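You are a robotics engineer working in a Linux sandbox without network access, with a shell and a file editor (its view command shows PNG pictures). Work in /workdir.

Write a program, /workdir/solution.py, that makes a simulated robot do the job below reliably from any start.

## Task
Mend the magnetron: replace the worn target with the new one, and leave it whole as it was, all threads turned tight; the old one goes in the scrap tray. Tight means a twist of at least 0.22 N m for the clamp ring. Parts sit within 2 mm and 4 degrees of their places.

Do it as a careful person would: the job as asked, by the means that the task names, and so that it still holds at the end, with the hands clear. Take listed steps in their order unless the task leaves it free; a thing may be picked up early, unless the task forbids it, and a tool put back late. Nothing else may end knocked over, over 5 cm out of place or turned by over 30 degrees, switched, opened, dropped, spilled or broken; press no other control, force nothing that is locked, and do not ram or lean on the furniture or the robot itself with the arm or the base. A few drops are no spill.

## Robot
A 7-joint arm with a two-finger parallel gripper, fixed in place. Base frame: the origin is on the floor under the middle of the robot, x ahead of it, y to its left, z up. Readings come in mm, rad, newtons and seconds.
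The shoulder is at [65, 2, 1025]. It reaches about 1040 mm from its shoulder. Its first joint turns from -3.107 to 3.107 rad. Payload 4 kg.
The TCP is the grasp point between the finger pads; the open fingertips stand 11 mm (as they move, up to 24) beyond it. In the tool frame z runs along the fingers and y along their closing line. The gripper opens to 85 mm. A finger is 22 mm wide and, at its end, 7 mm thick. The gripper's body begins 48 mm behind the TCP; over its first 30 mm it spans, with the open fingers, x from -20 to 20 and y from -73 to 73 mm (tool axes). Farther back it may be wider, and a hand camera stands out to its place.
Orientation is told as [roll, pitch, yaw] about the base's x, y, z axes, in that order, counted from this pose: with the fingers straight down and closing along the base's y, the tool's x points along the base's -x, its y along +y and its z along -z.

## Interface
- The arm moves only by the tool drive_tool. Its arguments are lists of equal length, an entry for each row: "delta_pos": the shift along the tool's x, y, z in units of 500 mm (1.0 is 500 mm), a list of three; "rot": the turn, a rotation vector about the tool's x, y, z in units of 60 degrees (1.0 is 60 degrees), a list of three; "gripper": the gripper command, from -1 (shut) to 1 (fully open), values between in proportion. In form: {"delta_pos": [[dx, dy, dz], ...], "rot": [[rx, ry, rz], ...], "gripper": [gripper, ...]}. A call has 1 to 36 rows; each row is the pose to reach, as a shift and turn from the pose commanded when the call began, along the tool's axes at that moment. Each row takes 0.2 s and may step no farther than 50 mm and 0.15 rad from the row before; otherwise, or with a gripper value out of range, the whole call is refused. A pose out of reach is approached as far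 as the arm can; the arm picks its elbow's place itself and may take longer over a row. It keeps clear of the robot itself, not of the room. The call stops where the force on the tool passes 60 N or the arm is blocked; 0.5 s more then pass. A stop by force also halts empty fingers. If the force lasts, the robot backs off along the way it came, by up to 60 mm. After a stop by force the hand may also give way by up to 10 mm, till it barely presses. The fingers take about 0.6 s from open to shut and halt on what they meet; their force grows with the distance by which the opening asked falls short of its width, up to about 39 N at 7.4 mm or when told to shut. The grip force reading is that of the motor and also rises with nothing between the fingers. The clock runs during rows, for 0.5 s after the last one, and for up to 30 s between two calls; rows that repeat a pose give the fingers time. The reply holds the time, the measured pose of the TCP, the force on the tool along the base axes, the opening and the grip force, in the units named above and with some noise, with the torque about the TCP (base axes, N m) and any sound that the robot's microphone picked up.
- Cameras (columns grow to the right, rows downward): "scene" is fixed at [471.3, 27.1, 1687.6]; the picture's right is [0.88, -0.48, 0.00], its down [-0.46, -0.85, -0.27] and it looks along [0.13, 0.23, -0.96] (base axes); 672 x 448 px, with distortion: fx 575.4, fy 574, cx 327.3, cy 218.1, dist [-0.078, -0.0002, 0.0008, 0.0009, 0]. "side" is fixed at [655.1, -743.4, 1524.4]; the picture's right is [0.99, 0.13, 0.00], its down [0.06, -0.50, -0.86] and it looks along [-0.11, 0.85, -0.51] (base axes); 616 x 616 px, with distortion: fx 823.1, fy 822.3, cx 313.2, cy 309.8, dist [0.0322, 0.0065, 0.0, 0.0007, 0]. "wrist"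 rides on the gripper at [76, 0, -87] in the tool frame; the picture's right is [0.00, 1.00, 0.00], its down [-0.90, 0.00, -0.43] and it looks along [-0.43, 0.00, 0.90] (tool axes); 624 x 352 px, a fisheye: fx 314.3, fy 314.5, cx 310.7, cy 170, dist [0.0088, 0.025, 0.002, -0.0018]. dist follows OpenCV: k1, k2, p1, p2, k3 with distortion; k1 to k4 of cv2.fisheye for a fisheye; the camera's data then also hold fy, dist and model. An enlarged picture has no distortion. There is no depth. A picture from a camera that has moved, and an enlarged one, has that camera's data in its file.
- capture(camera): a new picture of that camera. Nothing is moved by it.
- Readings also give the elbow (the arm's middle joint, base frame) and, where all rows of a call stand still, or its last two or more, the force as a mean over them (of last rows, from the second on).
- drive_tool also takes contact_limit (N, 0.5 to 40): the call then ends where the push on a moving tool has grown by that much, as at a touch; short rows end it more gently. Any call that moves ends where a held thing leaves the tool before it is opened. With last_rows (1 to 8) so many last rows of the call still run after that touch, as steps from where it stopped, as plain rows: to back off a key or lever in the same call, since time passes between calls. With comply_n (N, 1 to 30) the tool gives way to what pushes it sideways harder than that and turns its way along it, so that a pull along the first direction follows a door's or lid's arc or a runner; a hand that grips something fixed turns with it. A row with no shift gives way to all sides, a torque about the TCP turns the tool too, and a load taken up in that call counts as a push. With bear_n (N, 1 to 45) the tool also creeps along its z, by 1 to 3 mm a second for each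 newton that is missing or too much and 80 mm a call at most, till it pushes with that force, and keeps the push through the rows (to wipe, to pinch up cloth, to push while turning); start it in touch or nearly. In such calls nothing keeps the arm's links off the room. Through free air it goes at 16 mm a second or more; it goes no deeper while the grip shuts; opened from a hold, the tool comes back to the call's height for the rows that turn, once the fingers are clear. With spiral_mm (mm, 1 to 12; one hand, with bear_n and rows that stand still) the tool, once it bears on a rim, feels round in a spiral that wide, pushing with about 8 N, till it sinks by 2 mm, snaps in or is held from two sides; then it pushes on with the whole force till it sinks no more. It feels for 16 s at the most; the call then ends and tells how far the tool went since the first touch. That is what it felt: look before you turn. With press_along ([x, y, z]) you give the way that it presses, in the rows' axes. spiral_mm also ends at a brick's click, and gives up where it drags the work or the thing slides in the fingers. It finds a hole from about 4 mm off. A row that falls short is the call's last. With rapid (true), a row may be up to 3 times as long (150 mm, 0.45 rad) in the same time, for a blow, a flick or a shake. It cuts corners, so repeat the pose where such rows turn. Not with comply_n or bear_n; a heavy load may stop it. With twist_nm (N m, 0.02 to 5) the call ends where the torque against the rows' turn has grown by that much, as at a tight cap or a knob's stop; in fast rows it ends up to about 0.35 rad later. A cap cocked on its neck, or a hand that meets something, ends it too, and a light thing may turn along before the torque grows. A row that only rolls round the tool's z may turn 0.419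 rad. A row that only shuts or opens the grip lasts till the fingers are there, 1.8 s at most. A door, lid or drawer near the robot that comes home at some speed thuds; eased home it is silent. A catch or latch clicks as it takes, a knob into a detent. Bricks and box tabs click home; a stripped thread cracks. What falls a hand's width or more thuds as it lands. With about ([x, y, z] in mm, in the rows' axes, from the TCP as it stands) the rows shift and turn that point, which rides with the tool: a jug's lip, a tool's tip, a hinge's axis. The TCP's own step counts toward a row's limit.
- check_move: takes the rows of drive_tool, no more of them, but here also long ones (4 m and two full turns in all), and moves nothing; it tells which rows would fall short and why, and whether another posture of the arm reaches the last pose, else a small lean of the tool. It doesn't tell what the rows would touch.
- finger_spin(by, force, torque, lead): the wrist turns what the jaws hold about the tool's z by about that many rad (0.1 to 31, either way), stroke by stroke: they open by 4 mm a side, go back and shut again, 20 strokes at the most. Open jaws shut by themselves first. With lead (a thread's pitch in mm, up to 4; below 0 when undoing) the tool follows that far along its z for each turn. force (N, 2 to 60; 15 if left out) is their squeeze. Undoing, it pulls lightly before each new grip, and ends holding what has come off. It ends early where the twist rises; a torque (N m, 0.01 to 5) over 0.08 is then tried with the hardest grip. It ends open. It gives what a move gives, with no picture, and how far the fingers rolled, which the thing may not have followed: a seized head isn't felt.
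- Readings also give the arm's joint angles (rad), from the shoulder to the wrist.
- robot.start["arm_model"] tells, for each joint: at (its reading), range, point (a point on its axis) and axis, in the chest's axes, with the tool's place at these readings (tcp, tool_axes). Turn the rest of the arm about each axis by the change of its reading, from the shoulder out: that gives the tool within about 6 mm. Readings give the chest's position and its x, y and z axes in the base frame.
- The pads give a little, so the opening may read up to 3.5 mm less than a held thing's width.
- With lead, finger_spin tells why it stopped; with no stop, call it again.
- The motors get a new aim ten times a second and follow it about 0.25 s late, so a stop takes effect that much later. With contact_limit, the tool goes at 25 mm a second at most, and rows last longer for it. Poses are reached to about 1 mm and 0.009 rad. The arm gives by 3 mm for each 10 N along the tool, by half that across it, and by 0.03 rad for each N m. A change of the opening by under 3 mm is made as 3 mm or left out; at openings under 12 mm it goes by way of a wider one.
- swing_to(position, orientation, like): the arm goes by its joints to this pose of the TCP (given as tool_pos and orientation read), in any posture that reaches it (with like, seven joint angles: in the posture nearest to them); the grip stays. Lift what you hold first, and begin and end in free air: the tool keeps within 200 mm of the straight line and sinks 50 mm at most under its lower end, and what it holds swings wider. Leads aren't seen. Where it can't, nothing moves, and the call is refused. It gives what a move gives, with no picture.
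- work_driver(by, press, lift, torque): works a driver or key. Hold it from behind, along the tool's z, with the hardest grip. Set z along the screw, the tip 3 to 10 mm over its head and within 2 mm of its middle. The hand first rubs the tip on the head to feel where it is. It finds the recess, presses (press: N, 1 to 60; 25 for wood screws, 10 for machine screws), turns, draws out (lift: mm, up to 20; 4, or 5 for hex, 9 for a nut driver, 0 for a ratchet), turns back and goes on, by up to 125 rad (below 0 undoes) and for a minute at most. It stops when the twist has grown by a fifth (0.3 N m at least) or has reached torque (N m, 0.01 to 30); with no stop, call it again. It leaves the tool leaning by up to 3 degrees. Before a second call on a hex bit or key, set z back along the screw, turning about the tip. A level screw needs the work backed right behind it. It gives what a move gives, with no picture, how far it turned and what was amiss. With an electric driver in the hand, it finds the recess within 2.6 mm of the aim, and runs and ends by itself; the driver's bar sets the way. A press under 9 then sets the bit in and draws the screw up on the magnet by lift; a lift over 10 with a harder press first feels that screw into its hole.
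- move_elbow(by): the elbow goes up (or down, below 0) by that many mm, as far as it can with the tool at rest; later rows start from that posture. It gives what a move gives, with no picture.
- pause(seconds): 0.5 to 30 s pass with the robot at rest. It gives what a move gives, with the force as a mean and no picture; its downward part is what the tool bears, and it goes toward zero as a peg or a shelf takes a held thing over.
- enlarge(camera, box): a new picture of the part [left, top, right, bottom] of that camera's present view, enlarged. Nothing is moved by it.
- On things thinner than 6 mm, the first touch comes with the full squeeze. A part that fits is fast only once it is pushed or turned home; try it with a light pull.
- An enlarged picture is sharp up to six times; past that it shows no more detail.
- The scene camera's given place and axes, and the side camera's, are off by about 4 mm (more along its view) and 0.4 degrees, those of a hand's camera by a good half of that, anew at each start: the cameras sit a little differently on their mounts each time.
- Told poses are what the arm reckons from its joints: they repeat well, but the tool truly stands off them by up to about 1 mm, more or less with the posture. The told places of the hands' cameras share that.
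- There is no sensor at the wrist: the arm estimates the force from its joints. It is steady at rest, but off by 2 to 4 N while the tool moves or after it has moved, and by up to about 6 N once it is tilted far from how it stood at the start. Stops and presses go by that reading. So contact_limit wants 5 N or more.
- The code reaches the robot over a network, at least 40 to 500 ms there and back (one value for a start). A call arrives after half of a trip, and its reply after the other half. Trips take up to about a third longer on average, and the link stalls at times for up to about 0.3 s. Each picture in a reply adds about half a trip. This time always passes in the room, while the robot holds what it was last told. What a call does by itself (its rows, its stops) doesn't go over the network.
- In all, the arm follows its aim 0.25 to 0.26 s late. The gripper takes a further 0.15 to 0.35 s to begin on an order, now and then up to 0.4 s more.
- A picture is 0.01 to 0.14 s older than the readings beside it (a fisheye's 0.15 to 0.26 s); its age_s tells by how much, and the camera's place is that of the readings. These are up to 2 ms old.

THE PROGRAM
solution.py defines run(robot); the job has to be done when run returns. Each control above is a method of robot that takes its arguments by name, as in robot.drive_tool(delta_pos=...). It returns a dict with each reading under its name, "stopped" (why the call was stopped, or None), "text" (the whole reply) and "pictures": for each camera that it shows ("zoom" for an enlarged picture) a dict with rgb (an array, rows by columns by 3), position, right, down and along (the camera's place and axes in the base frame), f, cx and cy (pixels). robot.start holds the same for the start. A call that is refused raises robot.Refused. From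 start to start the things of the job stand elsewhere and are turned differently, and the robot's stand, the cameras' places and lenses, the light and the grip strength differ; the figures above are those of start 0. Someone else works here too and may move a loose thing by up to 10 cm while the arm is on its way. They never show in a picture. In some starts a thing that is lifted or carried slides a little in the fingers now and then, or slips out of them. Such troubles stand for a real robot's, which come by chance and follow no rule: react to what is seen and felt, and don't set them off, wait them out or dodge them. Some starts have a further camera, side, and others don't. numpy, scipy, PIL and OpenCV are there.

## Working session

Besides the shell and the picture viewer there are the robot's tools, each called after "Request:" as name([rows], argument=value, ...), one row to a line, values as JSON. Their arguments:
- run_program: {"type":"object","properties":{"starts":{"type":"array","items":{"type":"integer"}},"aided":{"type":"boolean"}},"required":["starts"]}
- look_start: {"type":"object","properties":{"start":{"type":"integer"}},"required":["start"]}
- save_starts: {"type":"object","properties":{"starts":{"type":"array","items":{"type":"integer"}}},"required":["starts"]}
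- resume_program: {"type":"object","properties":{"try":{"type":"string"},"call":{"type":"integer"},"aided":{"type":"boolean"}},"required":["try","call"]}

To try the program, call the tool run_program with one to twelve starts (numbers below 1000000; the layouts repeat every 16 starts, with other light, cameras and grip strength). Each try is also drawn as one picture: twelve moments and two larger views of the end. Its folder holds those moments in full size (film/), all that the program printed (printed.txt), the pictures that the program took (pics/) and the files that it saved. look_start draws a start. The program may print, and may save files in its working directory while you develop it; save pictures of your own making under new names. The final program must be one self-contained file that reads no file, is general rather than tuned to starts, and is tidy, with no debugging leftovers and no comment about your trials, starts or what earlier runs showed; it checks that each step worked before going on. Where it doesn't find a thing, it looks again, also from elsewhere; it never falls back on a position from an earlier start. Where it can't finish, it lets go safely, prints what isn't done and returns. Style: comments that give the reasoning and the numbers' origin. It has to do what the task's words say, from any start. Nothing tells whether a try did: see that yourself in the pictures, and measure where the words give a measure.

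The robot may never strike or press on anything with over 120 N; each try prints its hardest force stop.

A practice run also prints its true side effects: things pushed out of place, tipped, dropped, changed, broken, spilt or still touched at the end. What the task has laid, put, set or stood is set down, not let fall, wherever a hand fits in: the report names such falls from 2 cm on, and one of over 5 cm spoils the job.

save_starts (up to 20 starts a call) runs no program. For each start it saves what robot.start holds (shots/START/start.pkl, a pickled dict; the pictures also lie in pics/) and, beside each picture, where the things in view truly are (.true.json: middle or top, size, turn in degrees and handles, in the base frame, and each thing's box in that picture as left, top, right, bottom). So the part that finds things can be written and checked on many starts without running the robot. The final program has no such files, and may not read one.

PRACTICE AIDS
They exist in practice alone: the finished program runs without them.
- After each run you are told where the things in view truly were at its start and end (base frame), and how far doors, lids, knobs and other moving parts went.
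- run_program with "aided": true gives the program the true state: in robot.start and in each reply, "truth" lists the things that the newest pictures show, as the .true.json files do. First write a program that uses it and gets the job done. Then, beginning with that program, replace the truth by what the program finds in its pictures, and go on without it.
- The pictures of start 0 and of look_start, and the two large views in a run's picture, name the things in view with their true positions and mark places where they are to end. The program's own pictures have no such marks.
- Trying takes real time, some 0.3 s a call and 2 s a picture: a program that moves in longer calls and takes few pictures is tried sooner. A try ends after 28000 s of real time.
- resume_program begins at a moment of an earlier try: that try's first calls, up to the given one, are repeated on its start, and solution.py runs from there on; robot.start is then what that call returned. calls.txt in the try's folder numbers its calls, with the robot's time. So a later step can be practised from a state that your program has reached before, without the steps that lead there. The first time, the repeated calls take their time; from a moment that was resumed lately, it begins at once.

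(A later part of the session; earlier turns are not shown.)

```bash
cd /workdir && cat src/a_head.py src/b_fit.py src/c_parts.py
```

```text
"""Replaces the worn target of a sputter magnetron.

The dust cover, the shield and the clamp ring come off and are stood on free bench, the worn target goes in the
scrap tray, and all goes back over the new target. Every part is a turned one, so one method finds each of them in
any pose: its edges are fitted to the hand camera's pictures. Every step is a loop of look, grip, carry and set
down that ends only when a look shows the part where it belongs; that also deals with slips and moved things.

Lengths are in mm, angles in rad, forces in N. A part's pose is its foot (the middle of its lowest face as it
sits in the magnetron) and its axis.
"""
import itertools

import cv2
import numpy as np
from scipy import ndimage
from scipy.spatial.transform import Rotation

UP = np.array([0.0, 0.0, 1.0])
BENCH = 740.0       # nominal height of the bench; a touch on the magnetron gives the true one


class Trouble(Exception):
    """A step went wrong in a way that a new look and a new go may put right."""


class Slipped(Trouble):
    """What the fingers held has left them."""


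class Stuck(Exception):
    """The job can't go on."""


# ---------------------------------------------------------------------------------------------
# Pictures, and fitting turned parts to their edges
# ---------------------------------------------------------------------------------------------

def unit(v):
    v = np.asarray(v, float)
    return v / (np.linalg.norm(v, axis=-1, keepdims=True) + 1e-12)


def turn(rotvec):
    return Rotation.from_rotvec(rotvec).as_matrix()


def across(axis):
    """Two unit vectors square to the axis and to each other."""
    u = unit(np.cross(axis, [1, 0, 0] if abs(axis[0]) < 0.8 else [0, 1, 0]))
    return u, np.cross(axis, u)


def angle(a, b):
    return float(np.arccos(np.clip(unit(a) @ unit(b), -1, 1)))


def swing_between(a, b):
    """The rotation vector that takes one direction to another the short way."""
    return unit(np.cross(a, b)) * angle(a, b)


def sample(image, uv):
    uv = uv.astype(np.float32)
    return cv2.remap(image, uv[..., 0], uv[..., 1], cv2.INTER_LINEAR, borderMode=cv2.BORDER_REPLICATE)


# Colours are told by their tint, (log red/green, log blue/green), against that of the bench's wood in the same
# camera. That leaves out both the brightness and the camera's colour cast.
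WOOD = np.array([0.18, -0.30])      # the wood's tint with no cast, till it has been measured


def tint(rgb):
    log = np.log(rgb.astype(np.float32) + 4)
    return np.stack([log[..., 0] - log[..., 1], log[..., 2] - log[..., 1]], -1)


def looks_like(materials, rgb, wood):
    red, blue = np.moveaxis(tint(rgb) - wood, -1, 0)
    lit, glare = rgb.max(-1) > 40, rgb[..., :2].min(-1) > 238
    tests = {"wood": lit & ~glare & (abs(red + 0.5 * blue) < 0.075) & (red - blue > -0.13) & (red - blue < 0.24),
             "red": lit & (red > 0.35) & (blue > 0.02),
             "orange": lit & (red > 0.2) & (blue < 0.0),
             "yellow": lit & (red < 0.3) & (blue + 0.5 * red < -0.2),
             "grey": lit & (red < -0.04) & (blue > 0.08),
             "dark": rgb.max(-1) < 90,
             "glare": glare}
    return np.any([tests[name] for name in materials.split()], 0)


class View:
    """A picture with the place and lens of its camera."""

    def __init__(self, picture, wood=WOOD):
        self.rgb = np.ascontiguousarray(picture["rgb"], np.uint8)
        self.eye = np.array(picture["position"], float)
        self.axes = Rotation.from_matrix([picture["right"], picture["down"], picture["along"]]).as_matrix()
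        self.f = np.array([picture["f"], picture.get("fy", picture["f"])], float)
        self.middle = np.array([picture["cx"], picture["cy"]], float)
        self.dist = picture.get("dist")
        self.fisheye = picture.get("model") == "fisheye"
        self.size = np.array(self.rgb.shape[1::-1])
        self.hidden = np.zeros(self.rgb.shape[:2], np.uint8)      # where the hand is in the way
        self.lab = cv2.cvtColor(cv2.GaussianBlur(self.rgb.astype(np.float32) / 255, (0, 0), 1), cv2.COLOR_RGB2Lab)
        self.wood = wood

    def project(self, points):
        q = (np.asarray(points, float) - self.eye) @ self.axes.T
        k = self.dist
        if self.fisheye:
            r = np.hypot(q[..., 0], q[..., 1]) + 1e-9
            t = np.minimum(np.arctan2(r, q[..., 2]), 1.4)
            xy = q[..., :2] * (t * (1 + k[0] * t**2 + k[1] * t**4 + k[2] * t**6 + k[3] * t**8) / r)[..., None]
        else:
            xy = q[..., :2] / np.maximum(q[..., 2:], 1.0)
            if k is not None:
                x, y = xy[..., 0], xy[..., 1]
                r2 = np.minimum(x * x + y * y, 1.5)       # far outside the picture the polynomial folds back
                g = 1 + k[0] * r2 + k[1] * r2**2 + k[4] * r2**3
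                xy = np.stack([x * g + 2 * k[2] * x * y + k[3] * (r2 + 2 * x * x),
                               y * g + 2 * k[3] * x * y + k[2] * (r2 + 2 * y * y)], -1)
        return xy * self.f + self.middle

    def sees(self, uv, masked=0):
        inside = np.all((uv > 2) & (uv < self.size - 3), -1)
        col, row = np.moveaxis(np.clip(uv, 0, self.size - 1).astype(int), -1, 0)
        return inside & ((self.hidden | masked)[row, col] == 0)

    def scale(self, point):
        """Pixels for each mm at that point."""
        return self.f[0] / max((point - self.eye) @ self.axes[2], 20.0)

    def colours(self, points, masked=0):
        """The colours that a table of points shows, and which of the points are in view."""
        uv = self.project(points)
        return sample(cv2.blur(self.rgb, (3, 3)), uv), self.sees(uv, masked)

    def outline(self, points, mask):
        """Marks the hull of these points, as far as they lie before the camera."""
        ahead = points[(points - self.eye) @ self.axes[2] > 15]
        if len(ahead) > 2:
            cv2.fillConvexPoly(mask, cv2.convexHull(np.clip(self.project(ahead), -9999, 9999).astype(np.int32)), 1)


class Solid:
    """A turned part: its half section as (radius, height) corners, from the foot round the outside."""
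    GRID = 0.1

    def __init__(self, section, marks=(), faint=()):
        self.section = np.array(section, float)
        self.radius, self.height = self.section.max(0)
        self.circles = np.array([c for c in list(section) + list(marks) if c[0] > 0 and c not in faint], float)
        nxt = np.roll(self.section, -1, 0)
        upright = (abs(self.section[:, 0] - nxt[:, 0]) < 0.35) & (nxt[:, 1] > self.section[:, 1] + 2) & (nxt[:, 0] > 0)
        self.walls = np.column_stack([self.section[upright], nxt[upright, 1]])
        self.skin = np.concatenate([a + (b - a) * np.linspace(0, 1, int(np.hypot(*(b - a)) / 3) + 2)[1:, None]
                                    for a, b in zip(self.section, nxt) if a[0] + b[0] > 0])
        mask = np.zeros((int(self.height / self.GRID) + 21, int(self.radius / self.GRID) + 11), np.uint8)
        cv2.fillPoly(mask, [np.round(self.section / self.GRID + [0, 10]).astype(np.int32)], 1)
        self.mask = cv2.erode(mask, np.ones((3, 3), np.uint8)) > 0      # so that no edge hides itself

    def surface(self, axis, count=36):
        """Points all over the part, from its foot."""
        u, v = across(axis)
        t = np.linspace(0, 2 * np.pi, count, endpoint=False)[:, None, None]
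        return (self.skin[:, :1] * (np.cos(t) * u + np.sin(t) * v) + self.skin[:, 1:] * axis).reshape(-1, 3)

    def wall_points(self, axis):
        """The two rims of each outer wall; their hulls make up the outline."""
        u, v = across(axis)
        t = np.linspace(0, 2 * np.pi, 24, endpoint=False)[:, None]
        return [np.concatenate([r * (np.cos(t) * u + np.sin(t) * v) + z * axis for z in (low, high)])
                for r, low, high in self.walls]

    def lowest(self, axis):
        """Height of the lowest point over the foot."""
        return (self.section @ [-np.hypot(*axis[:2]), axis[2]]).min()

    def contains(self, offsets, axis):
        z = offsets @ axis
        r = np.sqrt(np.maximum(np.einsum("...i,...i", offsets, offsets) - z * z, 0))
        rows = np.clip(z / self.GRID + 10.5, 0, self.mask.shape[0] - 1).astype(int)
        return self.mask[rows, np.minimum(r / self.GRID + 0.5, self.mask.shape[1] - 1).astype(int)]

    def in_sight(self, offsets, axis, eye):
        """Which points (from the foot, like the eye) the part itself doesn't hide."""
        far = np.hypot(2 * self.radius, self.height)
        steps = np.concatenate([[0.3, 0.6, 1.0], np.arange(1.5, far, 1.5)])
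        rays = offsets[:, None] + unit(eye - offsets)[:, None] * steps[:, None]
        return ~self.contains(rays, axis).any(1)

    def edges(self, axis, eye, spacing):
        """Points on the creases and outlines that the eye sees, with their tangents."""
        u, v = across(axis)
        points, tangents = [], []
        for r, z in self.circles:
            t = np.linspace(0, 2 * np.pi, max(10, int(2 * np.pi * r / spacing)), endpoint=False)[:, None]
            points.append(r * (np.cos(t) * u + np.sin(t) * v) + z * axis)
            tangents.append(np.cos(t) * v - np.sin(t) * u)
        out, bearing = np.hypot(eye @ u, eye @ v), np.arctan2(eye @ v, eye @ u)
        for r, low, high in self.walls[self.walls[:, 0] < out]:
            z = np.arange(low + spacing / 2, high, spacing)[:, None]
            for t in bearing + np.array([-1, 1]) * np.arccos(r / out):
                points.append(r * (np.cos(t) * u + np.sin(t) * v) + z * axis)
                tangents.append(axis + 0 * z)
        points, tangents = np.concatenate(points), np.concatenate(tangents)
        keep = self.in_sight(points, axis, eye)
        return points[keep], tangents[keep]


def picture_normals(view, points, tangents):
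    uv = view.project(points)
    along = unit(view.project(points + 0.1 * tangents) - uv)
    return uv, along[:, ::-1] * [1, -1]


def edge_misfit(view, points, tangents, sigma):
    """Looks for the picture's edges within about sigma mm of a model's. Gives for each model point the way in
    space that moves it across its edge, how far along that the edge lies, and how sure that is."""
    px = view.scale(points.mean(0))
    sigma = max(sigma * px, 0.7)
    uv, normals = picture_normals(view, points, tangents)
    s = np.arange(-np.ceil(2.5 * sigma + 1.5), np.ceil(2.5 * sigma + 1.5) + 0.1, 0.5)
    line = uv[:, None] + normals[:, None] * s[:, None]
    strips = [sample(view.lab, line + k * normals[:, None, ::-1] * [1, -1]) for k in (-2, 0, 2)]
    colour = sum(strips) / 3
    slope = np.linalg.norm(colour[:, 2:] - colour[:, :-2], axis=-1)
    # An edge that crosses the model's line rather than following it changes the colour sideways, too.
    slope -= 0.25 * np.linalg.norm(strips[2] - strips[0], axis=-1)[:, 1:-1]
    left, mid, right = slope[:, :-2], slope[:, 1:-1], slope[:, 2:]
    at = np.clip(s[2:-2] + 0.25 * (left - right) / np.minimum(left - 2 * mid + right, -1e-6), s[0], s[-1])
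    # Grain makes slopes of up to about 0.4 Lab units a pixel; from 2 on an edge is beyond doubt.
    weight = np.clip((mid - 0.4) / 1.6, 0, 1) * ((mid >= left) & (mid > right)) * np.exp(-0.5 * (at / sigma) ** 2)
    best = np.arange(len(uv)), weight.argmax(1)
    ways = np.stack([((view.project(points + 0.1 * e) - uv) * normals).sum(1) for e in np.eye(3)], 1) / (0.1 * px)
    return ways, at[best] / px, weight[best]


def edges_in_view(view, solid, foot, axis, known=()):
    points, tangents = solid.edges(axis, view.eye - foot, 1.5)
    points = foot + points
    keep = view.sees(view.project(points))
    for other, its_foot, its_axis in known:
        keep &= other.in_sight(points - its_foot, its_axis, view.eye - its_foot)
    return points[keep], tangents[keep]


NARROWING = (2.5, 1.5, 0.9, 0.5, 0.3, 0.2)      # mm: a fit draws on ever nearer edges


def fit(solid, foot, axis, views, slack=1.5, hold=np.zeros((6, 6)), known=()):
    """Moves a part's pose till its edges lie on those in the views; gives foot, axis and the share of edges found.

    slack is how far off the first guess may be. hold ties shift and turn to that guess, in units of what one edge
    point weighs. known are the poses of other parts, which may hide this one."""
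    foot, axis = np.array(foot, float), unit(axis)
    hold = hold + np.diag([1e-3] * 3 + [1.0] * 3)
    moved, found = np.zeros(6), 0.0
    for sigma in (s for s in NARROWING if s <= slack):
        seen = [(view, *edges_in_view(view, solid, foot, axis, known)) for view in views]
        seen = [entry for entry in seen if len(entry[1]) > 20]
        if not seen:
            return foot, axis, 0.0
        for _ in range(4):
            pivot = foot + axis * solid.height / 2
            normal, pull, weights = hold.copy(), -hold @ moved, []
            for view, points, tangents in seen:
                ways, misfit, weight = edge_misfit(view, points, tangents, sigma)
                rows = np.hstack([ways, np.cross(points - pivot, ways)])
                normal += rows.T @ (rows * weight[:, None])
                pull += rows.T @ (weight * misfit)
                weights.append(weight)
            found = float(np.concatenate(weights).mean())
            step = np.linalg.solve(normal, pull)
            moved += step
            rot = turn(step[3:])
            foot, axis = pivot + step[:3] + rot @ (foot - pivot), rot @ axis
            seen = [(view, pivot + step[:3] + (points - pivot) @ rot.T, tangents @ rot.T)
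                    for view, points, tangents in seen]
            if np.abs(step * [1, 1, 1, 20, 20, 20]).max() < 0.05 * sigma:
                break
    return foot, axis, found


def fit_mount(solid, foot, shots):
    """From views of a standing solid, each with the tool's axes: where it stands, and by what shift and turn (tool
    frame) the camera sits off its told place. Rolling the hand between the views tells the two apart."""
    told = [(view.eye, view.axes) for view, _ in shots]
    prior = np.diag([1 / 2.0**2] * 3 + [1 / 0.004**2] * 3 + [1e-3] * 2)      # the mount's stated tolerance
    error = np.zeros(8)
    for sigma in np.repeat(NARROWING, 3):
        normal, pull = prior.copy(), -prior @ error
        for (view, tool), (eye, axes) in zip(shots, told):
            view.eye, view.axes = eye + tool @ error[:3], axes @ turn(tool @ error[3:6]).T
            points, tangents = edges_in_view(view, solid, foot + [*error[6:], 0], UP)
            ways, misfit, weight = edge_misfit(view, points, tangents, sigma)
            rows = np.hstack([-ways @ tool, -np.cross(points - view.eye, ways) @ tool, ways[:, :2]])
            normal += rows.T @ (rows * weight[:, None])
            pull += rows.T @ (weight * misfit)
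        error += np.linalg.solve(normal, pull)
    return foot + [*error[6:], 0], error[:3], error[3:6]


def directions(most, step):
    """Axes about a step apart that lean by up to so much."""
    return [np.array([np.sin(lean) * np.cos(t), np.sin(lean) * np.sin(t), np.cos(lean)])
            for lean in np.linspace(0, most, int(round(most / step)) + 1)
            for t in np.linspace(0, 2 * np.pi, max(1, int(round(2 * np.pi * np.sin(lean) / step))), endpoint=False)]


def edge_maps(view, point, known):
    """The picture's edges near a point at one pixel a mm, in eight directions, without those of known parts."""
    shrink = 1 / view.scale(point)
    lab = cv2.GaussianBlur(cv2.resize(view.lab, None, fx=shrink, fy=shrink, interpolation=cv2.INTER_AREA), (0, 0), 0.6)
    dx, dy = cv2.Sobel(lab, cv2.CV_32F, 1, 0) / 8, cv2.Sobel(lab, cv2.CV_32F, 0, 1) / 8
    mute = cv2.dilate(cv2.resize(view.hidden, lab.shape[1::-1], interpolation=cv2.INTER_NEAREST), None)
    maps = []
    for t in np.arange(8) * np.pi / 8:
        c, s = np.float32(np.cos(t)), np.float32(np.sin(t))
        slope = np.linalg.norm(c * dx + s * dy, axis=-1) - np.linalg.norm(c * dy - s * dx, axis=-1)
        maps.append(np.clip((slope - 0.5) / 2.5, 0, 1) * (mute == 0))
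    for solid, foot, axis in known:
        points, tangents = solid.edges(axis, view.eye - foot, 1.0)
        uv, normals = picture_normals(view, foot + points, tangents)
        for (u, v), k in zip(np.round((uv + 0.5) * shrink - 0.5).astype(int), direction_bins(normals)):
            for near in (k - 1, k, k + 1):
                cv2.circle(maps[near % 8], (int(u), int(v)), 1, 0, -1)
    # Less what lies all round: print and clutter have edges everywhere, and would match anything.
    return [np.pad(cv2.GaussianBlur(m, (0, 0), 0.9) - 0.7 * cv2.blur(m, (13, 13)), 200) for m in maps], shrink


def direction_bins(normals):
    return np.round(np.arctan2(normals[:, 1], normals[:, 0]) / (np.pi / 8)).astype(int) % 8


def search(solid, views, trials, known=(), count=5):
    """The likeliest few poses, roughly. trials are pairs of an axis and the feet to try with it, all near by."""
    maps = [edge_maps(view, trials[0][1].mean(0), known) for view in views]
    ranked = []
    for axis, feet in trials:
        foot, middle, score = feet.mean(0), axis * solid.height / 2, 0
        for view, (strength, shrink) in zip(views, maps):
            # Over a short way a part's outline hardly changes, so one template slides over all the places.
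            points, tangents = solid.edges(axis, view.eye - foot, 3.0)
            uv, normals = picture_normals(view, foot + points, tangents)
            steps = np.clip(np.round((uv - view.project(foot + middle)) * shrink), -99, 99).astype(int)
            places = np.round((view.project(feet + middle) + 0.5) * shrink - 0.5).astype(int) + 200
            places = np.clip(places, 100, np.array(strength[0].shape[::-1]) - 101)
            (left, top), (right, bottom) = places.min(0), places.max(0) + 1
            total = np.zeros((bottom - top, right - left), np.float32)
            for (du, dv), k in zip(steps, direction_bins(normals)):
                total += strength[k][top + dv:bottom + dv, left + du:right + du]
            score = score + total[places[:, 1] - top, places[:, 0] - left] / np.sqrt(len(steps) + 1)
        for _ in range(2):
            best = score.argmax()
            ranked.append((score[best], feet[best], axis))
            score[np.linalg.norm(feet - feet[best], axis=1) < 20] = -np.inf
    poses = []
    for _, foot, axis in sorted(ranked, key=lambda entry: -entry[0]):
        if len(poses) < count and all(angle(axis, a) > 0.35 or np.linalg.norm(foot - f) > 10 for f, a in poses):
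            poses.append((foot, axis))
    return poses


# ---------------------------------------------------------------------------------------------
# The parts and the hand; sizes as measured in enlarged side views
# ---------------------------------------------------------------------------------------------

class Part:
    """A loose part, and what is known of its whereabouts."""

    def __init__(self, name, solid, seat, play, width, tips, topples, colours, own):
        self.name, self.solid = name, solid
        self.seat = seat            # height of its foot over the bench when it is fitted
        self.play = play            # how far over that it may rest before it is pressed or screwed home
        self.width = width          # across the wall that is gripped
        self.tips = tips            # how far down the fingertips may go, over the foot
        self.topples = topples      # let go at less tilt than this, it falls back on its foot
        self.colours = colours      # what most of it looks like
        self.own = own              # and what tells it from its surroundings
        self.foot = self.axis = None
        self.turned = 0.0           # how far the hand has turned it about the vertical

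    @property
    def pose(self):
        return self.solid, self.foot, self.axis

    @property
    def middle(self):
        return self.foot + self.axis * self.solid.height / 2


def make_parts():
    """Cover, shield, ring, worn and new target. Chamfers of half a mm are faint: they make no edge of their own."""
    cover = Solid([(0, 0), (17.4, 0), (18.6, 1.2), (18.6, 5), (24.6, 5), (25, 5.4), (25, 7.5), (24.5, 8), (10, 8),
                   (10, 22.5), (8.5, 24), (0, 24)], faint=[(18.6, 1.2), (25, 5.4), (24.5, 8), (10, 8)])
    shield = Solid([(25.4, 0), (28.5, 0), (28.5, 54.4), (28.15, 54.85), (19.3, 55), (19.3, 53), (25.4, 53)],
                   faint=[(28.5, 54.4), (19.3, 53), (25.4, 53)])
    ring = Solid([(20.3, 0), (24, 0), (24, 22.3), (23.8, 22.7), (17.3, 22.8), (16, 21.5), (16, 20), (20.3, 20)],
                 faint=[(24, 22.3), (16, 21.5), (20.3, 20)])
    under = [(0, 0), (4, 0), (5, 1), (5, 6), (19, 6)]
    worn = Solid(under + [(19, 14), (0, 14)], marks=[(19, 11), (15.3, 14), (5, 14)], faint=[(5, 1)])
    new = Solid(under + [(19, 13.5), (18.5, 14), (0, 14)], marks=[(19, 11)], faint=[(5, 1), (19, 13.5)])
    # The tips stop 2.5 mm over the cover's flange, and 1.5 mm over the post, which is wider than the target on it.
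    # The toppling angles are those at which the middle of the mass stands over the rim.
    return [Part("dust cover", cover, 90, 4.5, 20, 10.5, 1.43, "red", "red"),
            Part("shield", shield, 40, 5.5, 57, 27, 0.75, "grey wood glare dark", "grey glare"),
            Part("clamp ring", ring, 64, 5.5, 48, 3.5, 1.08, "yellow glare wood", "yellow"),
            Part("worn target", worn, 70, 2, 38, 7.5, 1.38, "yellow orange glare dark", "yellow orange"),
            Part("new target", new, 70, 2, 38, 7.5, 1.38, "yellow orange glare", "yellow orange")]


# Flange, collar, insulator and threaded post with its bore. They stand on a square plate.
BODY = Solid([(0, 0), (46.2, 0), (46.2, 21.6), (45.9, 22.1), (28.8, 22.2), (28.8, 39.8), (25, 40), (25, 50.3),
              (23.6, 52.1), (19.8, 52.1), (20.1, 74.5), (19.5, 76), (6.25, 76), (5.2, 75), (5.2, 68), (0, 68)],
             faint=[(46.2, 0), (46.2, 21.6), (25, 50.3), (20.1, 74.5), (5.2, 75), (5.2, 68)])
PLATE_HALF, PLATE_TOP = 61, 13      # with the heads of its screws
# All of it with the shield and the cover on.
WHOLE = Solid([(0, 0), (46.2, 0), (46.2, 21.6), (45.9, 22.1), (28.8, 22.2), (28.8, 39.8), (28.5, 40), (28.5, 94.4),
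               (28.15, 94.85), (25, 95), (25, 97.5), (24.5, 98), (10, 98), (10, 112.5), (8.5, 114), (0, 114)],
              faint=[(46.2, 0), (46.2, 21.6), (28.5, 40), (28.5, 94.4), (24.5, 98), (10, 98)])
TRAY_HALF, TRAY_FLOOR, TRAY_RIM = np.array([55.0, 42.5]), 4, 20


def fingertip(gap):
    """How far the tips stand beyond the TCP: they swing on links of 57.5 mm, from 11 mm when open to 24 when shut."""
    return np.sqrt(57.5**2 - (gap / 2 - 5.5) ** 2) - 33


def hand_boxes(gap):
    """Lattices of points in the tool frame: pad, back and links of each finger, then body, wrist and camera."""
    tip, half = fingertip(gap), gap / 2
    boxes = []
    for side in (1, -1):
        boxes += [((-11, 11), (side * half, side * (half + 7)), (tip - 37.5, tip), 4),
                  ((-9, 9), (side * (half + 7), side * (half + 14)), (tip - 37.5, tip - 6.5), 7),
                  ((-20, 20), (side * half, side * (half + 31)), (-60, tip - 35), 12)]
    boxes += [((-20, 20), (-73, 73), (-100, -48), 15), ((-55, 40), (-40, 40), (-130, -80), 20),
              ((-45, 45), (-45, 45), (-310, -130), 30), ((40, 98), (-18, 18), (-120, -78), 15),
              ((45, 80), (-47, 47), (-180, -125), 24)]
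    return [np.array(list(itertools.product(*[np.linspace(a, b, int(abs(b - a) / step) + 2) for a, b in spans])))
            for *spans, step in boxes]


def hand_points(gap):
    return np.concatenate(hand_boxes(gap))
```

```bash
cd /workdir && cat src/d_arm.py src/e_bench.py
```

```text
# ---------------------------------------------------------------------------------------------
# The arm and the cameras
# ---------------------------------------------------------------------------------------------

DOWN = np.diag([-1.0, 1.0, -1.0])       # the tool's axes (columns) at zero roll, pitch and yaw
STROKE = 2.6                            # the last joint is used to either side of its middle by this much, of 3.05
REACH = 715                             # of the wrist from the shoulder: 735 with a straight elbow
WRIST = 310                             # from the TCP back to the wrist's middle


def sweep(start, end, step, laps=0):
    """Poses from one to the other: the tool's z swings the short way, and it rolls with so many laps added."""
    (pos, axes), (end_pos, end_axes) = start, end
    swing = swing_between(axes[:, 2], end_axes[:, 2])
    rest = (turn(swing) @ axes).T @ end_axes
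    roll = np.arctan2(rest[1, 0], rest[0, 0]) + 2 * np.pi * laps
    count = int(max(np.linalg.norm(end_pos - pos) / step, np.hypot(np.linalg.norm(swing), roll) / 0.14)) + 1
    return [(pos + (end_pos - pos) * f, turn(swing * f) @ axes @ turn([0, 0, roll * f]))
            for f in np.arange(1, count + 1) / count]


class Arm:
    """Moves the tool in the base frame. Rows count from the pose last commanded, so that is kept as the aim."""

    def __init__(self, robot):
        self.robot, self.readings = robot, robot.start
        self.aim = self.pos, self.axes
        self.opening = min(self.gap, 85)
        self.held_width = None      # of the thing in the fingers
        self.heard = ""
        model, chest = robot.start["arm_model"], np.array(robot.start["chest axes"])
        self.pivots = robot.start["chest position"] + np.array(model["point"]) @ chest
        self.joint_axes = unit(np.array(model["axis"]) @ chest)
        self.home = np.array(model["at"]), self.pos, self.axes
        self.limits = np.array(model["range"])
        self.limits[5, 0] = 0       # with a straight wrist the two joints beside it would have to spin round
        self.shoulder = np.array([*self.pivots[0, :2], self.pivots[1, 2]])

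    pos = property(lambda self: np.array(self.readings["tool_pos"], float))
    axes = property(lambda self: Rotation.from_euler("xyz", self.readings["orientation"]).as_matrix() @ DOWN)
    joints = property(lambda self: np.array(self.readings["joint angles"], float))
    gap = property(lambda self: self.readings["finger_gap"])

    def bearing(self, point):
        return np.arctan2(*(point[:2] - self.shoulder[:2])[::-1])

    def reaches(self, pos, axes):
        return np.linalg.norm(pos - WRIST * axes[:, 2] - self.shoulder) < REACH

    def kinematics(self, joints):
        at, tcp, tool = self.home
        rot, shift, pivots, axes = np.eye(3), np.zeros(3), [], []
        for pivot, axis, step in zip(self.pivots, self.joint_axes, turn(self.joint_axes * (joints - at)[:, None])):
            pivots.append(rot @ pivot + shift)
            axes.append(rot @ axis)
            rot, shift = rot @ step, shift + rot @ (pivot - step @ pivot)
        tcp = rot @ tcp + shift
        return tcp, rot @ tool, np.hstack([np.cross(axes, tcp - pivots) / WRIST, axes]).T

    def can_follow(self, poses):
        """Whether the joints stay off their ends with the elbow left as it is. Driven against the end of a joint,
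        the arm swings its elbow far down instead, towards the bench."""
        joints, free = self.joints, [0, 1, 3, 4, 5, 6]
        low, high = np.minimum(self.limits[:, 0] + 0.2, joints - 0.05), np.maximum(self.limits[:, 1] - 0.2, joints + 0.05)
        for pos, axes in poses:
            for _ in range(3):
                tcp, tool, jacobian = self.kinematics(joints)
                miss = np.concatenate([(pos - tcp) / WRIST, Rotation.from_matrix(axes @ tool.T).as_rotvec()])
                jacobian = jacobian[:, free]
                joints[free] += np.linalg.solve(jacobian.T @ jacobian + 1e-4 * np.eye(6), jacobian.T @ miss)
            if np.abs(miss).max() > 0.01 or np.any(joints < low) or np.any(joints > high):
                return False
        return True

    def take(self, reply):
        self.readings = reply
        self.heard += str(reply.get("heard", ""))
        if "commanded pose is now the measured" in reply["text"] or "out of reach" in reply["text"]:
            self.aim = self.pos, self.axes
        if self.held_width and self.gap < self.held_width - 7:
            self.held_width = None
            raise Slipped("it slipped out of the fingers")
        return reply["stopped"]

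    def drive(self, poses, **options):
        """One call; gives why it stopped, if it did."""
        pos, axes = self.aim
        reply = self.robot.drive_tool(
            delta_pos=[(axes.T @ (p - pos) / 500).tolist() for p, _ in poses],
            rot=[(Rotation.from_matrix(axes.T @ r).as_rotvec() / (np.pi / 3)).tolist() for _, r in poses],
            gripper=[self.opening / 42.5 - 1] * len(poses), **options)
        self.readings, self.aim = reply, poses[-1]
        if reply["stopped"] or "bear_n" in options:
            self.aim = self.pos, self.axes
        return self.take(reply)

    def follow(self, poses, **options):
        """Twenty rows turn by less than half a turn, so their rotation vectors don't wrap."""
        for first in range(0, len(poses), 20):
            stopped = self.drive(poses[first:first + 20], **options)
            if stopped:
                return stopped
        return None

    def move(self, poses):
        """Through free air; the last pose is repeated, so that the arm is at rest for the next picture."""
        stopped = self.follow(poses + poses[-1:])
        if stopped or np.linalg.norm(self.pos - poses[-1][0]) > 6:
            raise Trouble(f"the arm didn't get there ({stopped})")

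    def line(self, pos, axes=None, step=8):
        self.move(sweep(self.aim, (np.array(pos, float), self.aim[1] if axes is None else axes), step))

    def settle(self, pos, axes):
        """Friction leaves the tool up to a mm off its aim. Taking out all of that at once would overshoot."""
        self.line(pos, axes)
        for _ in range(3):
            miss, twist = self.pos - pos, Rotation.from_matrix(self.axes @ axes.T).as_rotvec()
            if np.abs(miss).max() < 0.45 and np.abs(twist).max() < 0.008:
                break
            self.aim = pos + 0.7 * miss, turn(0.7 * twist) @ axes
            self.line(pos, axes)

    def feel(self, pos, force=7, step=4):
        """Goes straight on till it touches something; says whether it did. The force reading jumps by some newtons
        as the arm moves, so a touch counts only if a second go gets no farther."""
        axes, touch = self.aim[1], None
        while self.follow(sweep(self.aim, (pos, axes), step if touch is None else 2), contact_limit=force):
            if touch is not None and np.linalg.norm(self.pos - touch) < 1:
                return True
            touch = self.pos
        return False

    def bear(self, force, rows, **options):
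        """Pushes straight down with that force."""
        self.drive([self.aim] * rows, bear_n=force, press_along=(self.aim[1].T @ -UP).tolist(), **options)

    def roll(self, by, step, advance=0.0, **options):
        """Turns the tool about its z, and moves it along that."""
        pos, axes = self.aim
        count = int(abs(by) / step) + 1
        poses = [(pos + axes[:, 2] * advance * f, axes @ turn([0, 0, by * f])) for f in np.arange(1, count + 1) / count]
        rows = int(2.8 / step)
        return any(self.drive(poses[first:first + rows], **options) for first in range(0, count, rows))

    def roll_to(self, joint):
        """The last joint's reading goes against the roll."""
        self.roll(self.joints[6] - joint, 0.4)

    def fingers(self, gap):
        self.held_width, self.opening = None, min(gap, 85)
        self.drive([self.aim])

    def grip(self, width):
        """Shuts the fingers with their full force. The pads give by up to 3.5 mm."""
        self.fingers(0)
        if not width - 4.5 < self.gap < width + 3:
            raise Trouble(f"the fingers shut to {self.gap:.0f} mm, not to {width:.0f}")
        self.held_width = width

    def swing(self, pos, yaw):
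        """To a pose with the fingers down and the elbow up."""
        bearing = self.bearing(pos)
        last = (bearing - yaw) % (2 * np.pi) - np.pi
        self.take(self.robot.swing_to(position=pos.tolist(), orientation=[0.0, 0.0, float(yaw)],
                                      like=[float(bearing), 0.3, 0.0, 1.5, 0.0, 1.3, float(-last)]))
        self.aim = pos, turn(UP * yaw) @ DOWN

    def raise_elbow(self):
        """The third joint is at zero where the elbow is highest."""
        if abs(self.joints[2]) > 0.35:
            self.take(self.robot.move_elbow(by=400))


class Cameras:
    """Gives views with the hand camera's true mount, and with the robot itself masked out."""

    def __init__(self, robot, arm):
        self.robot, self.arm = robot, arm
        self.lens = View(robot.start["pictures"]["wrist"])      # as a camera in the tool's frame
        self.lens.eye, self.lens.axes = arm.axes.T @ (self.lens.eye - arm.pos), self.lens.axes @ arm.axes
        self.shift, self.twist = np.zeros(3), np.zeros(3)       # how the hand camera sits off its told place
        self.scene_shift = np.zeros(3)
        self.wood = {"wrist": WOOD, "scene": WOOD}

    def from_hand(self, picture):
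        view, pos, axes = View(picture, self.wood["wrist"]), self.arm.pos, self.arm.axes
        view.eye, view.axes = view.eye + axes @ self.shift, view.axes @ turn(axes @ self.twist).T
        for box in hand_boxes(self.arm.gap)[:7]:
            view.outline(pos + box @ axes.T, view.hidden)
        return view

    def wide(self):
        return self.from_hand(self.robot.capture(camera="wrist")["pictures"]["wrist"])

    def close(self, point, radius):
        """So many mm round a point, enlarged; by six at the most, which is as far as the picture stays sharp."""
        point = self.arm.axes.T @ (point - self.arm.pos)
        half = np.clip(radius * self.lens.f[0] / np.linalg.norm(point - self.lens.eye),
                       self.lens.size[0] / 12, self.lens.size[1] / 2).astype(int)
        middle = np.clip(self.lens.project(point), half, self.lens.size - half).astype(int)
        box = [*(middle - half).tolist(), *(middle + half).tolist()]
        return self.from_hand(self.robot.enlarge(camera="wrist", box=box)["pictures"]["zoom"])

    def scene(self):
        view, arm = View(self.robot.capture(camera="scene")["pictures"]["scene"], self.wood["scene"]), self.arm
        view.eye = view.eye + self.scene_shift
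        chain = [arm.shoulder, np.array(arm.readings["elbow"]), arm.pos - WRIST * arm.axes[:, 2], arm.pos + 50 * UP]
        for ends, radius in zip(zip(chain, chain[1:]), (75, 70, 100)):
            view.outline(np.concatenate([end + radius * np.array(directions(np.pi, 0.5)) for end in ends]), view.hidden)
        return view


# ---------------------------------------------------------------------------------------------
# A map of the bench round the magnetron
# ---------------------------------------------------------------------------------------------

CELL = 2.0


def plan_grid(middle, half):
    steps = np.arange(-half, half + 1, CELL)
    return np.stack(np.broadcast_arrays(middle[0] + steps[:, None], middle[1] + steps, middle[2]), -1)


def disc(radius):
    steps = np.arange(-int(radius / CELL), int(radius / CELL) + 1) * CELL
    return (np.hypot(steps[:, None], steps) <= radius).astype(np.uint8)


def blobs(weight, radius):
    """High where a round patch of that radius weighs more than what lies about it."""
    inner, outer = (cv2.filter2D(weight.astype(np.float32), -1, d / d.sum()) for d in (disc(radius), disc(2 * radius)))
    return (inner - outer) / 0.75


def peaks(score, least, apart):
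    top = (score == ndimage.maximum_filter(score, int(apart / CELL))) & (score > least)
    return sorted(zip(*np.nonzero(top)), key=lambda cell: -score[cell])


def beyond_box(offsets, half, yaw):
    """How far points lie outside a rectangle about the origin (below zero: inside)."""
    return (np.abs(offsets[..., :2] @ turn(UP * yaw)[:2, :2]) - half).max(-1)


class Bench:
    """Where there is bare wood, where the tray is, and how high things may stand."""
    HALF = 460      # as far round the magnetron as the arm could get at anything

    def __init__(self, base):
        self.base = base        # the foot of the magnetron's axis
        self.grid = plan_grid(base, self.HALF)
        self.out = np.linalg.norm(self.grid - base, axis=-1)
        self.wood = np.zeros(self.out.shape, bool)
        self.plate = self.out < PLATE_HALF * 2**0.5
        self.tray = None        # middle of its floor, and yaw
        self.tray_signs = np.zeros(self.out.shape, np.float32)      # 1 where orange was last seen, -1 where wood

    def cells(self, points):
        index = np.round((points[..., :2] - self.grid[0, 0, :2]) / CELL).astype(int)
        return tuple(np.moveaxis(np.clip(index, 0, len(self.grid) - 1), -1, 0))

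    def shown(self, view, height, known):
        """The colours of the cells at that height, and which the view shows at all: not behind a known part, and
        not at so flat an angle that low things would hide much."""
        points = self.grid + UP * height
        behind = np.zeros_like(view.hidden)
        for solid, foot, axis in known:
            for wall in solid.wall_points(axis):
                view.outline(foot + wall, behind)
        rgb, seen = view.colours(points, cv2.dilate(behind, None))
        return rgb, seen & (unit(view.eye - points)[..., 2] > 0.55)

    def update(self, views, known):
        """Whatever stands on the bench hides some wood behind it, so one view that shows wood is enough."""
        shown = [(*self.shown(view, 0, known), view.wood) for view in views]
        wood = np.any([seen & looks_like("wood", rgb, its_wood) for rgb, seen, its_wood in shown], 0)
        self.wood = np.where(np.any([seen for _, seen, _ in shown], 0), wood, self.wood)
        self.find_tray(views, known)

    def find_plate(self):
        near = self.out < 100
        squares = [beyond_box(self.grid[near] - self.base, PLATE_HALF, yaw) < 0 for yaw in np.radians(np.arange(0, 90, 2))]
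        self.plate[near] = min(squares, key=lambda square: self.wood[near][square].sum())

    def find_tray(self, views, known):
        """The place of a tray-sized rectangle that holds the most orange and the least wood, at the rim's height."""
        evidence = np.zeros(self.wood.shape, np.float32)
        for view in views:
            rgb, seen = self.shown(view, TRAY_RIM - 4, known)
            evidence += seen * (looks_like("orange", rgb, view.wood) - 1.0 * looks_like("wood", rgb, view.wood))
        self.tray_signs[evidence != 0] = np.sign(evidence[evidence != 0])
        area, patch = 4 * TRAY_HALF.prod() / CELL**2, plan_grid(np.zeros(3), 72)
        best, self.tray = 0.3 * area, None      # its label and what lies in it aren't orange
        for yaw in np.radians(np.arange(0, 180, 5)):
            inside = beyond_box(patch, TRAY_HALF, yaw) < 0
            score = cv2.filter2D(self.tray_signs, -1, inside * np.float32(area / inside.sum()))
            if score.max() > best:
                best = score.max()
                self.tray = self.grid[np.unravel_index(score.argmax(), score.shape)] + UP * TRAY_FLOOR, yaw

    def beyond_tray(self, points):
        return beyond_box(points - self.tray[0], TRAY_HALF, self.tray[1]) if self.tray else np.full(points.shape[:-1], 1e3)

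    def heights(self, known, lifted=None):
        """Of the known things from their shapes. Anything else that isn't wood may be a leaflet, whose face rises
        by 2.2 mm for each mm from its edge, up to 270 mm. lifted is the pose of a part that is left out."""
        tray = self.beyond_tray(self.grid)
        height = np.where(tray < 0, np.where(tray < -6, TRAY_FLOOR, TRAY_RIM), self.plate * float(PLATE_TOP))
        explained = self.wood | self.plate | (tray < 0)
        for pose in known + ([lifted] if lifted else []):
            solid, foot, axis = pose
            top = np.zeros_like(height)
            points = foot + solid.surface(axis, 90)
            np.maximum.at(top, self.cells(points), points[:, 2] - self.base[2])
            top = cv2.morphologyEx(top, cv2.MORPH_CLOSE, disc(3))
            explained |= cv2.dilate(ndimage.binary_fill_holes(top > 0).astype(np.uint8), disc(3)) > 0
            if pose is not lifted:
                height = np.maximum(height, top)
        unknown = np.minimum(2.2 * CELL * (ndimage.distance_transform_edt(~explained) - 0.5), 270)
        return self.base[2] + np.maximum(height, unknown)


class Clearance:
    """Tells by how much points would have to rise to pass over all that is on the bench, a margin to its side."""

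    def __init__(self, bench, heights, margin):
        self.bench, self.heights = bench, cv2.dilate(heights, disc(margin))

    def lack(self, points):
        return (self.heights[self.bench.cells(points)] - points[..., 2]).max()
```

```bash
cd /workdir && cat src/f_find.py
```

```text
# ---------------------------------------------------------------------------------------------
# Getting about, and finding things
# ---------------------------------------------------------------------------------------------

LOOK_HEIGHT = 155       # of the TCP over the bench for a look: the open fingers are then 30 mm over the magnetron
HIGH = 1045             # over this height the fingers pass over a leaflet that stands on the bench
SIDES = (-np.pi / 2, -3 * np.pi / 2)        # yaws from the arm's bearing that put the camera to its left and right
SURE = 0.45             # a fit on the right thing finds 0.6 to 0.9 of its edges, one on anything else a third
UPRIGHT = np.diag([0, 0, 0, 1e7, 1e7, 1e7])


class Workplace:
    """The arm, the cameras, the map and the parts."""

    def __init__(self, robot):
        self.arm = Arm(robot)
        self.cameras = Cameras(robot, self.arm)
        self.parts = make_parts()
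        self.bench = self.base = self.rest = self.first_scene = None
        self.held = self.in_hand = None     # a part, and its foot and axis in the tool's frame

    def known(self, but=None):
        return [(BODY, self.base, UP)] + [p.pose for p in self.parts if p.foot is not None and p not in (but, self.held)]

    def seat(self, part):
        return self.base + UP * part.seat

    def on_seat(self, part, play):
        off = part.foot - self.seat(part)
        return np.hypot(*off[:2]) < 2 and -2.5 < off[2] < play and angle(part.axis, UP) < 0.07

    # -- Ways

    def load(self):
        """Points of the hand and of what it holds, in the tool's frame."""
        points = hand_points(self.arm.gap if self.held else self.arm.opening)
        if self.held:
            points = np.concatenate([points, self.in_hand[0] + self.held.solid.surface(self.in_hand[1], 16)])
        return points

    def route(self, pos, axes, clearance):
        """Up, across and down to a pose, 9 mm over all that is in the way; None if the arm can't go so."""
        arm, points = self.arm, self.load()
        start, start_axes = arm.aim
        for laps in (0, 1, -1):
            way = sweep(arm.aim, (pos, axes), 12, laps)
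            top = 9 + max(p[2] + clearance.lack(p + points @ r.T) for p, r in [arm.aim] + way)
            ends = [(np.array([*p[:2], max(p[2], top)]), r) for p, r in ((start, start_axes), (pos, axes))]
            legs = [sweep(arm.aim, ends[0], 7 if self.held else 15), sweep(*ends, 20 if self.held else 35, laps)]
            if arm.can_follow(legs[0][-1:] + legs[1] + sweep(ends[1], (pos, axes), 40)):
                return legs
        return None

    def travel(self, poses, clearance):
        """Goes over the first of these poses that the arm can get to, and gives that one."""
        for pos, axes, *more in itertools.islice(poses, 60):
            legs = self.route(pos, axes, clearance)
            if legs:
                if np.linalg.norm(legs[0][-1][0] - self.arm.aim[0]) > 2:
                    self.arm.move(legs[0])
                self.arm.move(sweep(self.arm.aim, legs[1][0], 35)[:-1] + legs[1])
                return (pos, axes, *more)
        raise Trouble("the arm finds no way there")

    def lower(self, pos):
        """Through what should be free air, but slowly and by feel."""
        if self.arm.feel(pos, force=10, step=5):
            raise Trouble("something is in the hand's way")

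    def clearance(self, margin=8, lifted=None):
        return Clearance(self.bench, self.bench.heights(self.known(lifted), lifted and lifted.pose), margin)

    def hover(self, point, yaw, height=LOOK_HEIGHT):
        """Takes the open hand over a point, or as near to that as it reaches, at a yaw from the arm's bearing."""
        arm, clearance = self.arm, self.clearance()
        axes = turn(UP * (arm.bearing(point) + yaw)) @ DOWN
        back = unit([*(arm.shoulder - point)[:2], 0])
        if arm.opening < 85:
            self.rise(clearance)
            arm.fingers(85)
        poses = [(np.array([*point[:2], self.base[2] + height]) + back * short, axes) for short in range(0, 200, 15)]
        pos, _ = self.travel((pose for pose in poses if arm.reaches(*pose)
                              and clearance.lack(pose[0] + self.load() @ axes.T) < 0), clearance)
        if np.linalg.norm(arm.aim[0] - pos) > 2:
            arm.line(pos, step=15)
        arm.raise_elbow()

    def rise(self, clearance):
        arm = self.arm
        lack = 12 + clearance.lack(arm.pos + self.load() @ arm.axes.T)
        if lack > 0:
            arm.line(arm.aim[0] + UP * min(lack, 120))

    def stand_back(self):
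        """Out of the scene camera's view of the bench."""
        if self.arm.pos[2] < HIGH - 30 or angle(self.arm.axes[:, 2], -UP) > 0.3:
            self.hover(self.rest + 0.4 * (self.base - self.rest), SIDES[0], HIGH - self.base[2])
        self.arm.swing(self.rest, self.arm.bearing(self.rest) + SIDES[0])

    # -- The magnetron

    def beside(self, bearing):
        """High up and near the robot, 300 mm from its shoulder."""
        return np.array([*(self.arm.shoulder[:2] + 300 * np.array([np.cos(bearing), np.sin(bearing)])), HIGH + 45])

    def red_discs(self, view):
        """Places that look like the cover. A leaflet shows it too, so those with wood all round come first."""
        grid = plan_grid(np.array([*self.arm.shoulder[:2], BENCH + WHOLE.height - 12]), 860)
        rgb, seen = view.colours(grid)
        score = blobs(looks_like("red", rgb, view.wood) & seen, 26)
        ring, spots = 115 * np.array(directions(np.pi / 2, 0.1)[-63:]), []
        for cell in peaks(score, 0.3, 60):
            foot = np.array([*grid[cell][:2], BENCH])
            rgb, seen = view.colours((foot + ring)[None])
            red, blue = tint(rgb[seen]).T
            if seen.sum() > 10:     # paper is all but grey, and wood is brown
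                spots.append((score[cell] + 3 * min(np.median(red - blue), 0.45), foot))
        return [foot for _, foot in sorted(spots, key=lambda spot: -spot[0])]

    def check_magnetron(self, foot):
        """From high over it, since a picture of it may be on something tall."""
        arm, views = self.arm, []
        pos = np.array([*foot[:2], HIGH])
        while not arm.reaches(pos + UP * 40, DOWN):
            pos[:2] += 10 * unit((arm.shoulder - pos)[:2])
        arm.swing(pos + UP * 40, arm.bearing(pos) + SIDES[0])
        arm.fingers(85)
        for yaw in SIDES:
            arm.move(sweep(arm.aim, (pos, turn(UP * (arm.bearing(pos) + yaw)) @ DOWN), 30, 0) if yaw == SIDES[0]
                     else [(pos, arm.aim[1] @ turn([0, 0, a])) for a in np.linspace(0.13, np.pi, 24)])
            views.append((self.cameras.close(foot + UP * 70, 110), self.cameras.wide()))
        close, wide = zip(*views)
        feet = (plan_grid(foot, 44)[..., None, :] + UP * np.arange(-40, 41, 2)[:, None]).reshape(-1, 3)
        foot, _ = search(WHOLE, close, [(UP, feet)])[0]
        foot, _, found = fit(WHOLE, foot, UP, close, 2.5, UPRIGHT)
        return (foot, wide) if found > SURE else None

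    def find_magnetron(self):
        """In the scene picture, if need be with the arm out of the way, and else with the hand camera."""
        arm, cameras, tried = self.arm, self.cameras, []
        ahead = arm.bearing(arm.pos)
        for turn_by in (None, -0.7, 0.7, 0.0, -1.4, 1.4):
            views = []
            if turn_by is not None:
                place = self.beside(ahead + turn_by)
                arm.swing(place, ahead + turn_by + SIDES[0])
                views.append(cameras.wide())
            for view in [cameras.scene()] + views:
                for foot in self.red_discs(view)[:1 if turn_by is None else 2]:
                    if all(np.linalg.norm(foot - other) > 25 for other in tried):
                        tried.append(foot)
                        found = self.check_magnetron(foot)
                        if found:
                            return found
        raise Stuck("I can't find the magnetron")

    def measure_wood(self, camera, views):
        ring = (self.bench.out > 95) & (self.bench.out < 150)
        shown = [view.colours(self.bench.grid) for view in views]
        self.cameras.wood[camera] = np.median(np.concatenate([tint(rgb[seen & ring]) for rgb, seen in shown]), 0)
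        for view in views:
            view.wood = self.cameras.wood[camera]

    def calibrate(self):
        """The hand camera's mount from four sides of the magnetron, and then the bench's height by a touch."""
        arm, cameras, shots, wide = self.arm, self.cameras, [], []
        for yaw in (-5.5, -3.9, -2.35, -0.8):
            self.hover(self.base, yaw, LOOK_HEIGHT + 5)
            shots.append((cameras.close(self.base + UP * 80, 60), arm.axes))
            wide.append(cameras.wide())
        base, shift, twist = fit_mount(WHOLE, self.base, shots)
        if fit(WHOLE, base, UP, [view for view, _ in shots], 0.2, UPRIGHT)[2] < SURE:
            raise Stuck("the magnetron doesn't look as it should")
        self.bench.update(wide, self.known())
        self.hover(base, SIDES[0], LOOK_HEIGHT + 5)
        arm.fingers(0)
        top = base + UP * (WHOLE.height + fingertip(0))
        if not arm.feel(top - UP * 8, force=6, step=2):
            raise Stuck("I don't feel the cover's knob where I see it")
        higher = arm.pos[2] - top[2]
        arm.line(top + UP * 25)
        cameras.shift, cameras.twist = shift - UP * higher, twist       # the tool's z points down
        return base + UP * higher

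    def set_base(self, base):
        self.base = base
        if self.bench is None:
            self.bench = Bench(base)
        self.bench.move_to(base)
        for part in self.parts[:4]:
            part.foot, part.axis = self.seat(part), UP

    def survey(self):
        arm, cameras = self.arm, self.cameras
        base, wide = self.find_magnetron()
        self.set_base(base)
        self.measure_wood("wrist", wide)
        self.bench.update(wide, self.known())
        self.set_base(self.calibrate())
        self.bench.find_plate()
        # The arm rests on the side on which the scene camera isn't.
        bearing = arm.bearing(self.base)
        side = np.sign(np.sin(bearing - arm.bearing(cameras.scene_eye))) or 1
        self.rest = self.beside(bearing + 0.9 * side)
        self.stand_back()
        view = cameras.scene()
        cameras.scene_shift = self.base - fit(WHOLE, self.base, UP, [view], 2.5, UPRIGHT + np.diag([0, 0, 1e5, 0, 0, 0]))[0]
        self.first_scene = cameras.scene()
        self.measure_wood("scene", [self.first_scene])

    # -- Loose parts

    def judge(self, part, foot, axis, found, views):
        """How sure it is that the part lies so: its edges have to be there, its colours, and room for it."""
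        points, known = foot + part.solid.surface(axis, 24), self.known(part)
        if points[:, 2].min() < self.base[2] - 3.5:
            return 0.0
        if any(solid.contains(points + 2.5 * UP - at, its_axis).mean() > 0.15 for solid, at, its_axis in known):
            return 0.0
        usual, own = [], []
        for view in views:
            shown = points[part.solid.in_sight(points - foot, axis, view.eye - foot)]
            for solid, at, its_axis in known:
                shown = shown[solid.in_sight(shown - at, its_axis, view.eye - at)]
            if len(shown) > 20:
                rgb, seen = view.colours(shown[None])
                usual.append(looks_like(part.colours, rgb, view.wood)[seen])
                own.append(looks_like(part.own, rgb, view.wood)[seen])
        usual, own = (np.concatenate(shares + [[0]]).mean() for shares in (usual, own))
        return found if usual > 0.7 and own > 0.1 else 0.0

    def pin_down(self, part, guesses, views, slack=2.5, hold=np.zeros((6, 6))):
        """Fits the part from each guess, and takes the best pose if that is beyond doubt."""
        fits = [fit(part.solid, foot, axis, views, slack, hold, self.known(part)) for foot, axis in guesses]
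        sure = [self.judge(part, *result, views) for result in fits]
        if not sure or max(sure) < SURE:
            return False
        part.foot, part.axis, _ = fits[np.argmax(sure)]
        return True

    def trials(self, part, spot, most):
        """Poses near a spot that lean by up to so much: on the bench or on something low, and on the magnetron."""
        layers = [(spot, 46, 0)]
        if np.linalg.norm((spot - self.base)[:2]) < 75:
            layers += [(self.base, 30, low) for low in range(25, part.seat + 50, 25)]
        for middle, half, low in layers:
            places = plan_grid(np.array([*middle[:2], self.base[2]]), half).reshape(-1, 1, 3)
            places = (places + UP * np.arange(low, low + 25, 2)[:, None]).reshape(-1, 3)
            yield [(axis, places - [*axis[:2] * part.solid.height / 2, part.solid.lowest(axis)])
                   for axis in directions(most, 0.25)]

    def examine(self, part, spot):
        """Looks at a spot from two sides for the part: where it should be, then upright, then in any pose."""
        close, wide, guesses = [], [], [(part.foot, part.axis)] if part.foot is not None else []
        for yaw in sorted(SIDES, key=lambda side: abs(side + np.pi + self.arm.joints[6])):
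            self.hover(spot, yaw)
            close.append(self.cameras.close(spot, 75))
            wide.append(self.cameras.wide())
        found = bool(guesses) and np.linalg.norm(part.middle - spot) < 10 and self.pin_down(part, guesses, close)
        for most in (0.5, np.pi):
            if not found:
                found = self.pin_down(part, [pose for trials in self.trials(part, spot, most)
                                             for pose in search(part.solid, close, trials, self.known(part))], close)
        self.bench.update(wide, self.known(None if found else part))
        return found

    def sightings(self, part, near):
        """Spots where the part may lie, the likeliest first: what has its colour, or has changed since the start."""
        bench, known = self.bench, self.known(part)
        self.stand_back()
        views = [self.cameras.scene()]
        for yaw in SIDES:
            self.hover(self.base, yaw, 270)
            views.append(self.cameras.wide())
        bench.update(views[1:], known)
        shown = [bench.shown(view, part.solid.height / 2, known[1:]) for view in views]
        weight = sum(seen * np.maximum(looks_like(part.own, rgb, view.wood), 0.6 * looks_like("glare", rgb, view.wood))
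                     for view, (rgb, seen) in zip(views, shown)) / np.maximum(sum(seen for _, seen in shown), 1)
        (now, seen), (then, seen_then) = shown[0], bench.shown(self.first_scene, part.solid.height / 2, [])
        change = np.log(now + 8.0) - np.log(then + 8.0)
        change = np.abs(change - np.median(change[seen & seen_then], 0)).max(-1)
        weight = weight + 0.7 * ((change > 0.12) & seen & seen_then & (bench.out > 30))
        score = blobs(weight, part.solid.radius) - np.linalg.norm(bench.grid - near, axis=-1) / 1000
        # Pictures on a leaflet have no wood near them.
        score[(ndimage.distance_transform_edt(~bench.wood & (bench.beyond_tray(bench.grid) > 0)) * CELL > 45)
              & (bench.out > 90)] -= 0.5
        return [bench.grid[cell] + UP * part.solid.height / 2 for cell in peaks(score, -0.25, 70)]

    def locate(self, part):
        """Where it was last, and if it isn't there, all over the bench."""
        near = self.base if part.foot is None else part.middle
        if part.foot is not None and self.examine(part, near):
            return
        part.foot = None
        for spot in self.sightings(part, near)[:6] + [self.base + UP * 60]:
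            try:
                if self.examine(part, spot):
                    return
            except Trouble:
                continue
        raise Trouble(f"I can't find the {part.name}")
```

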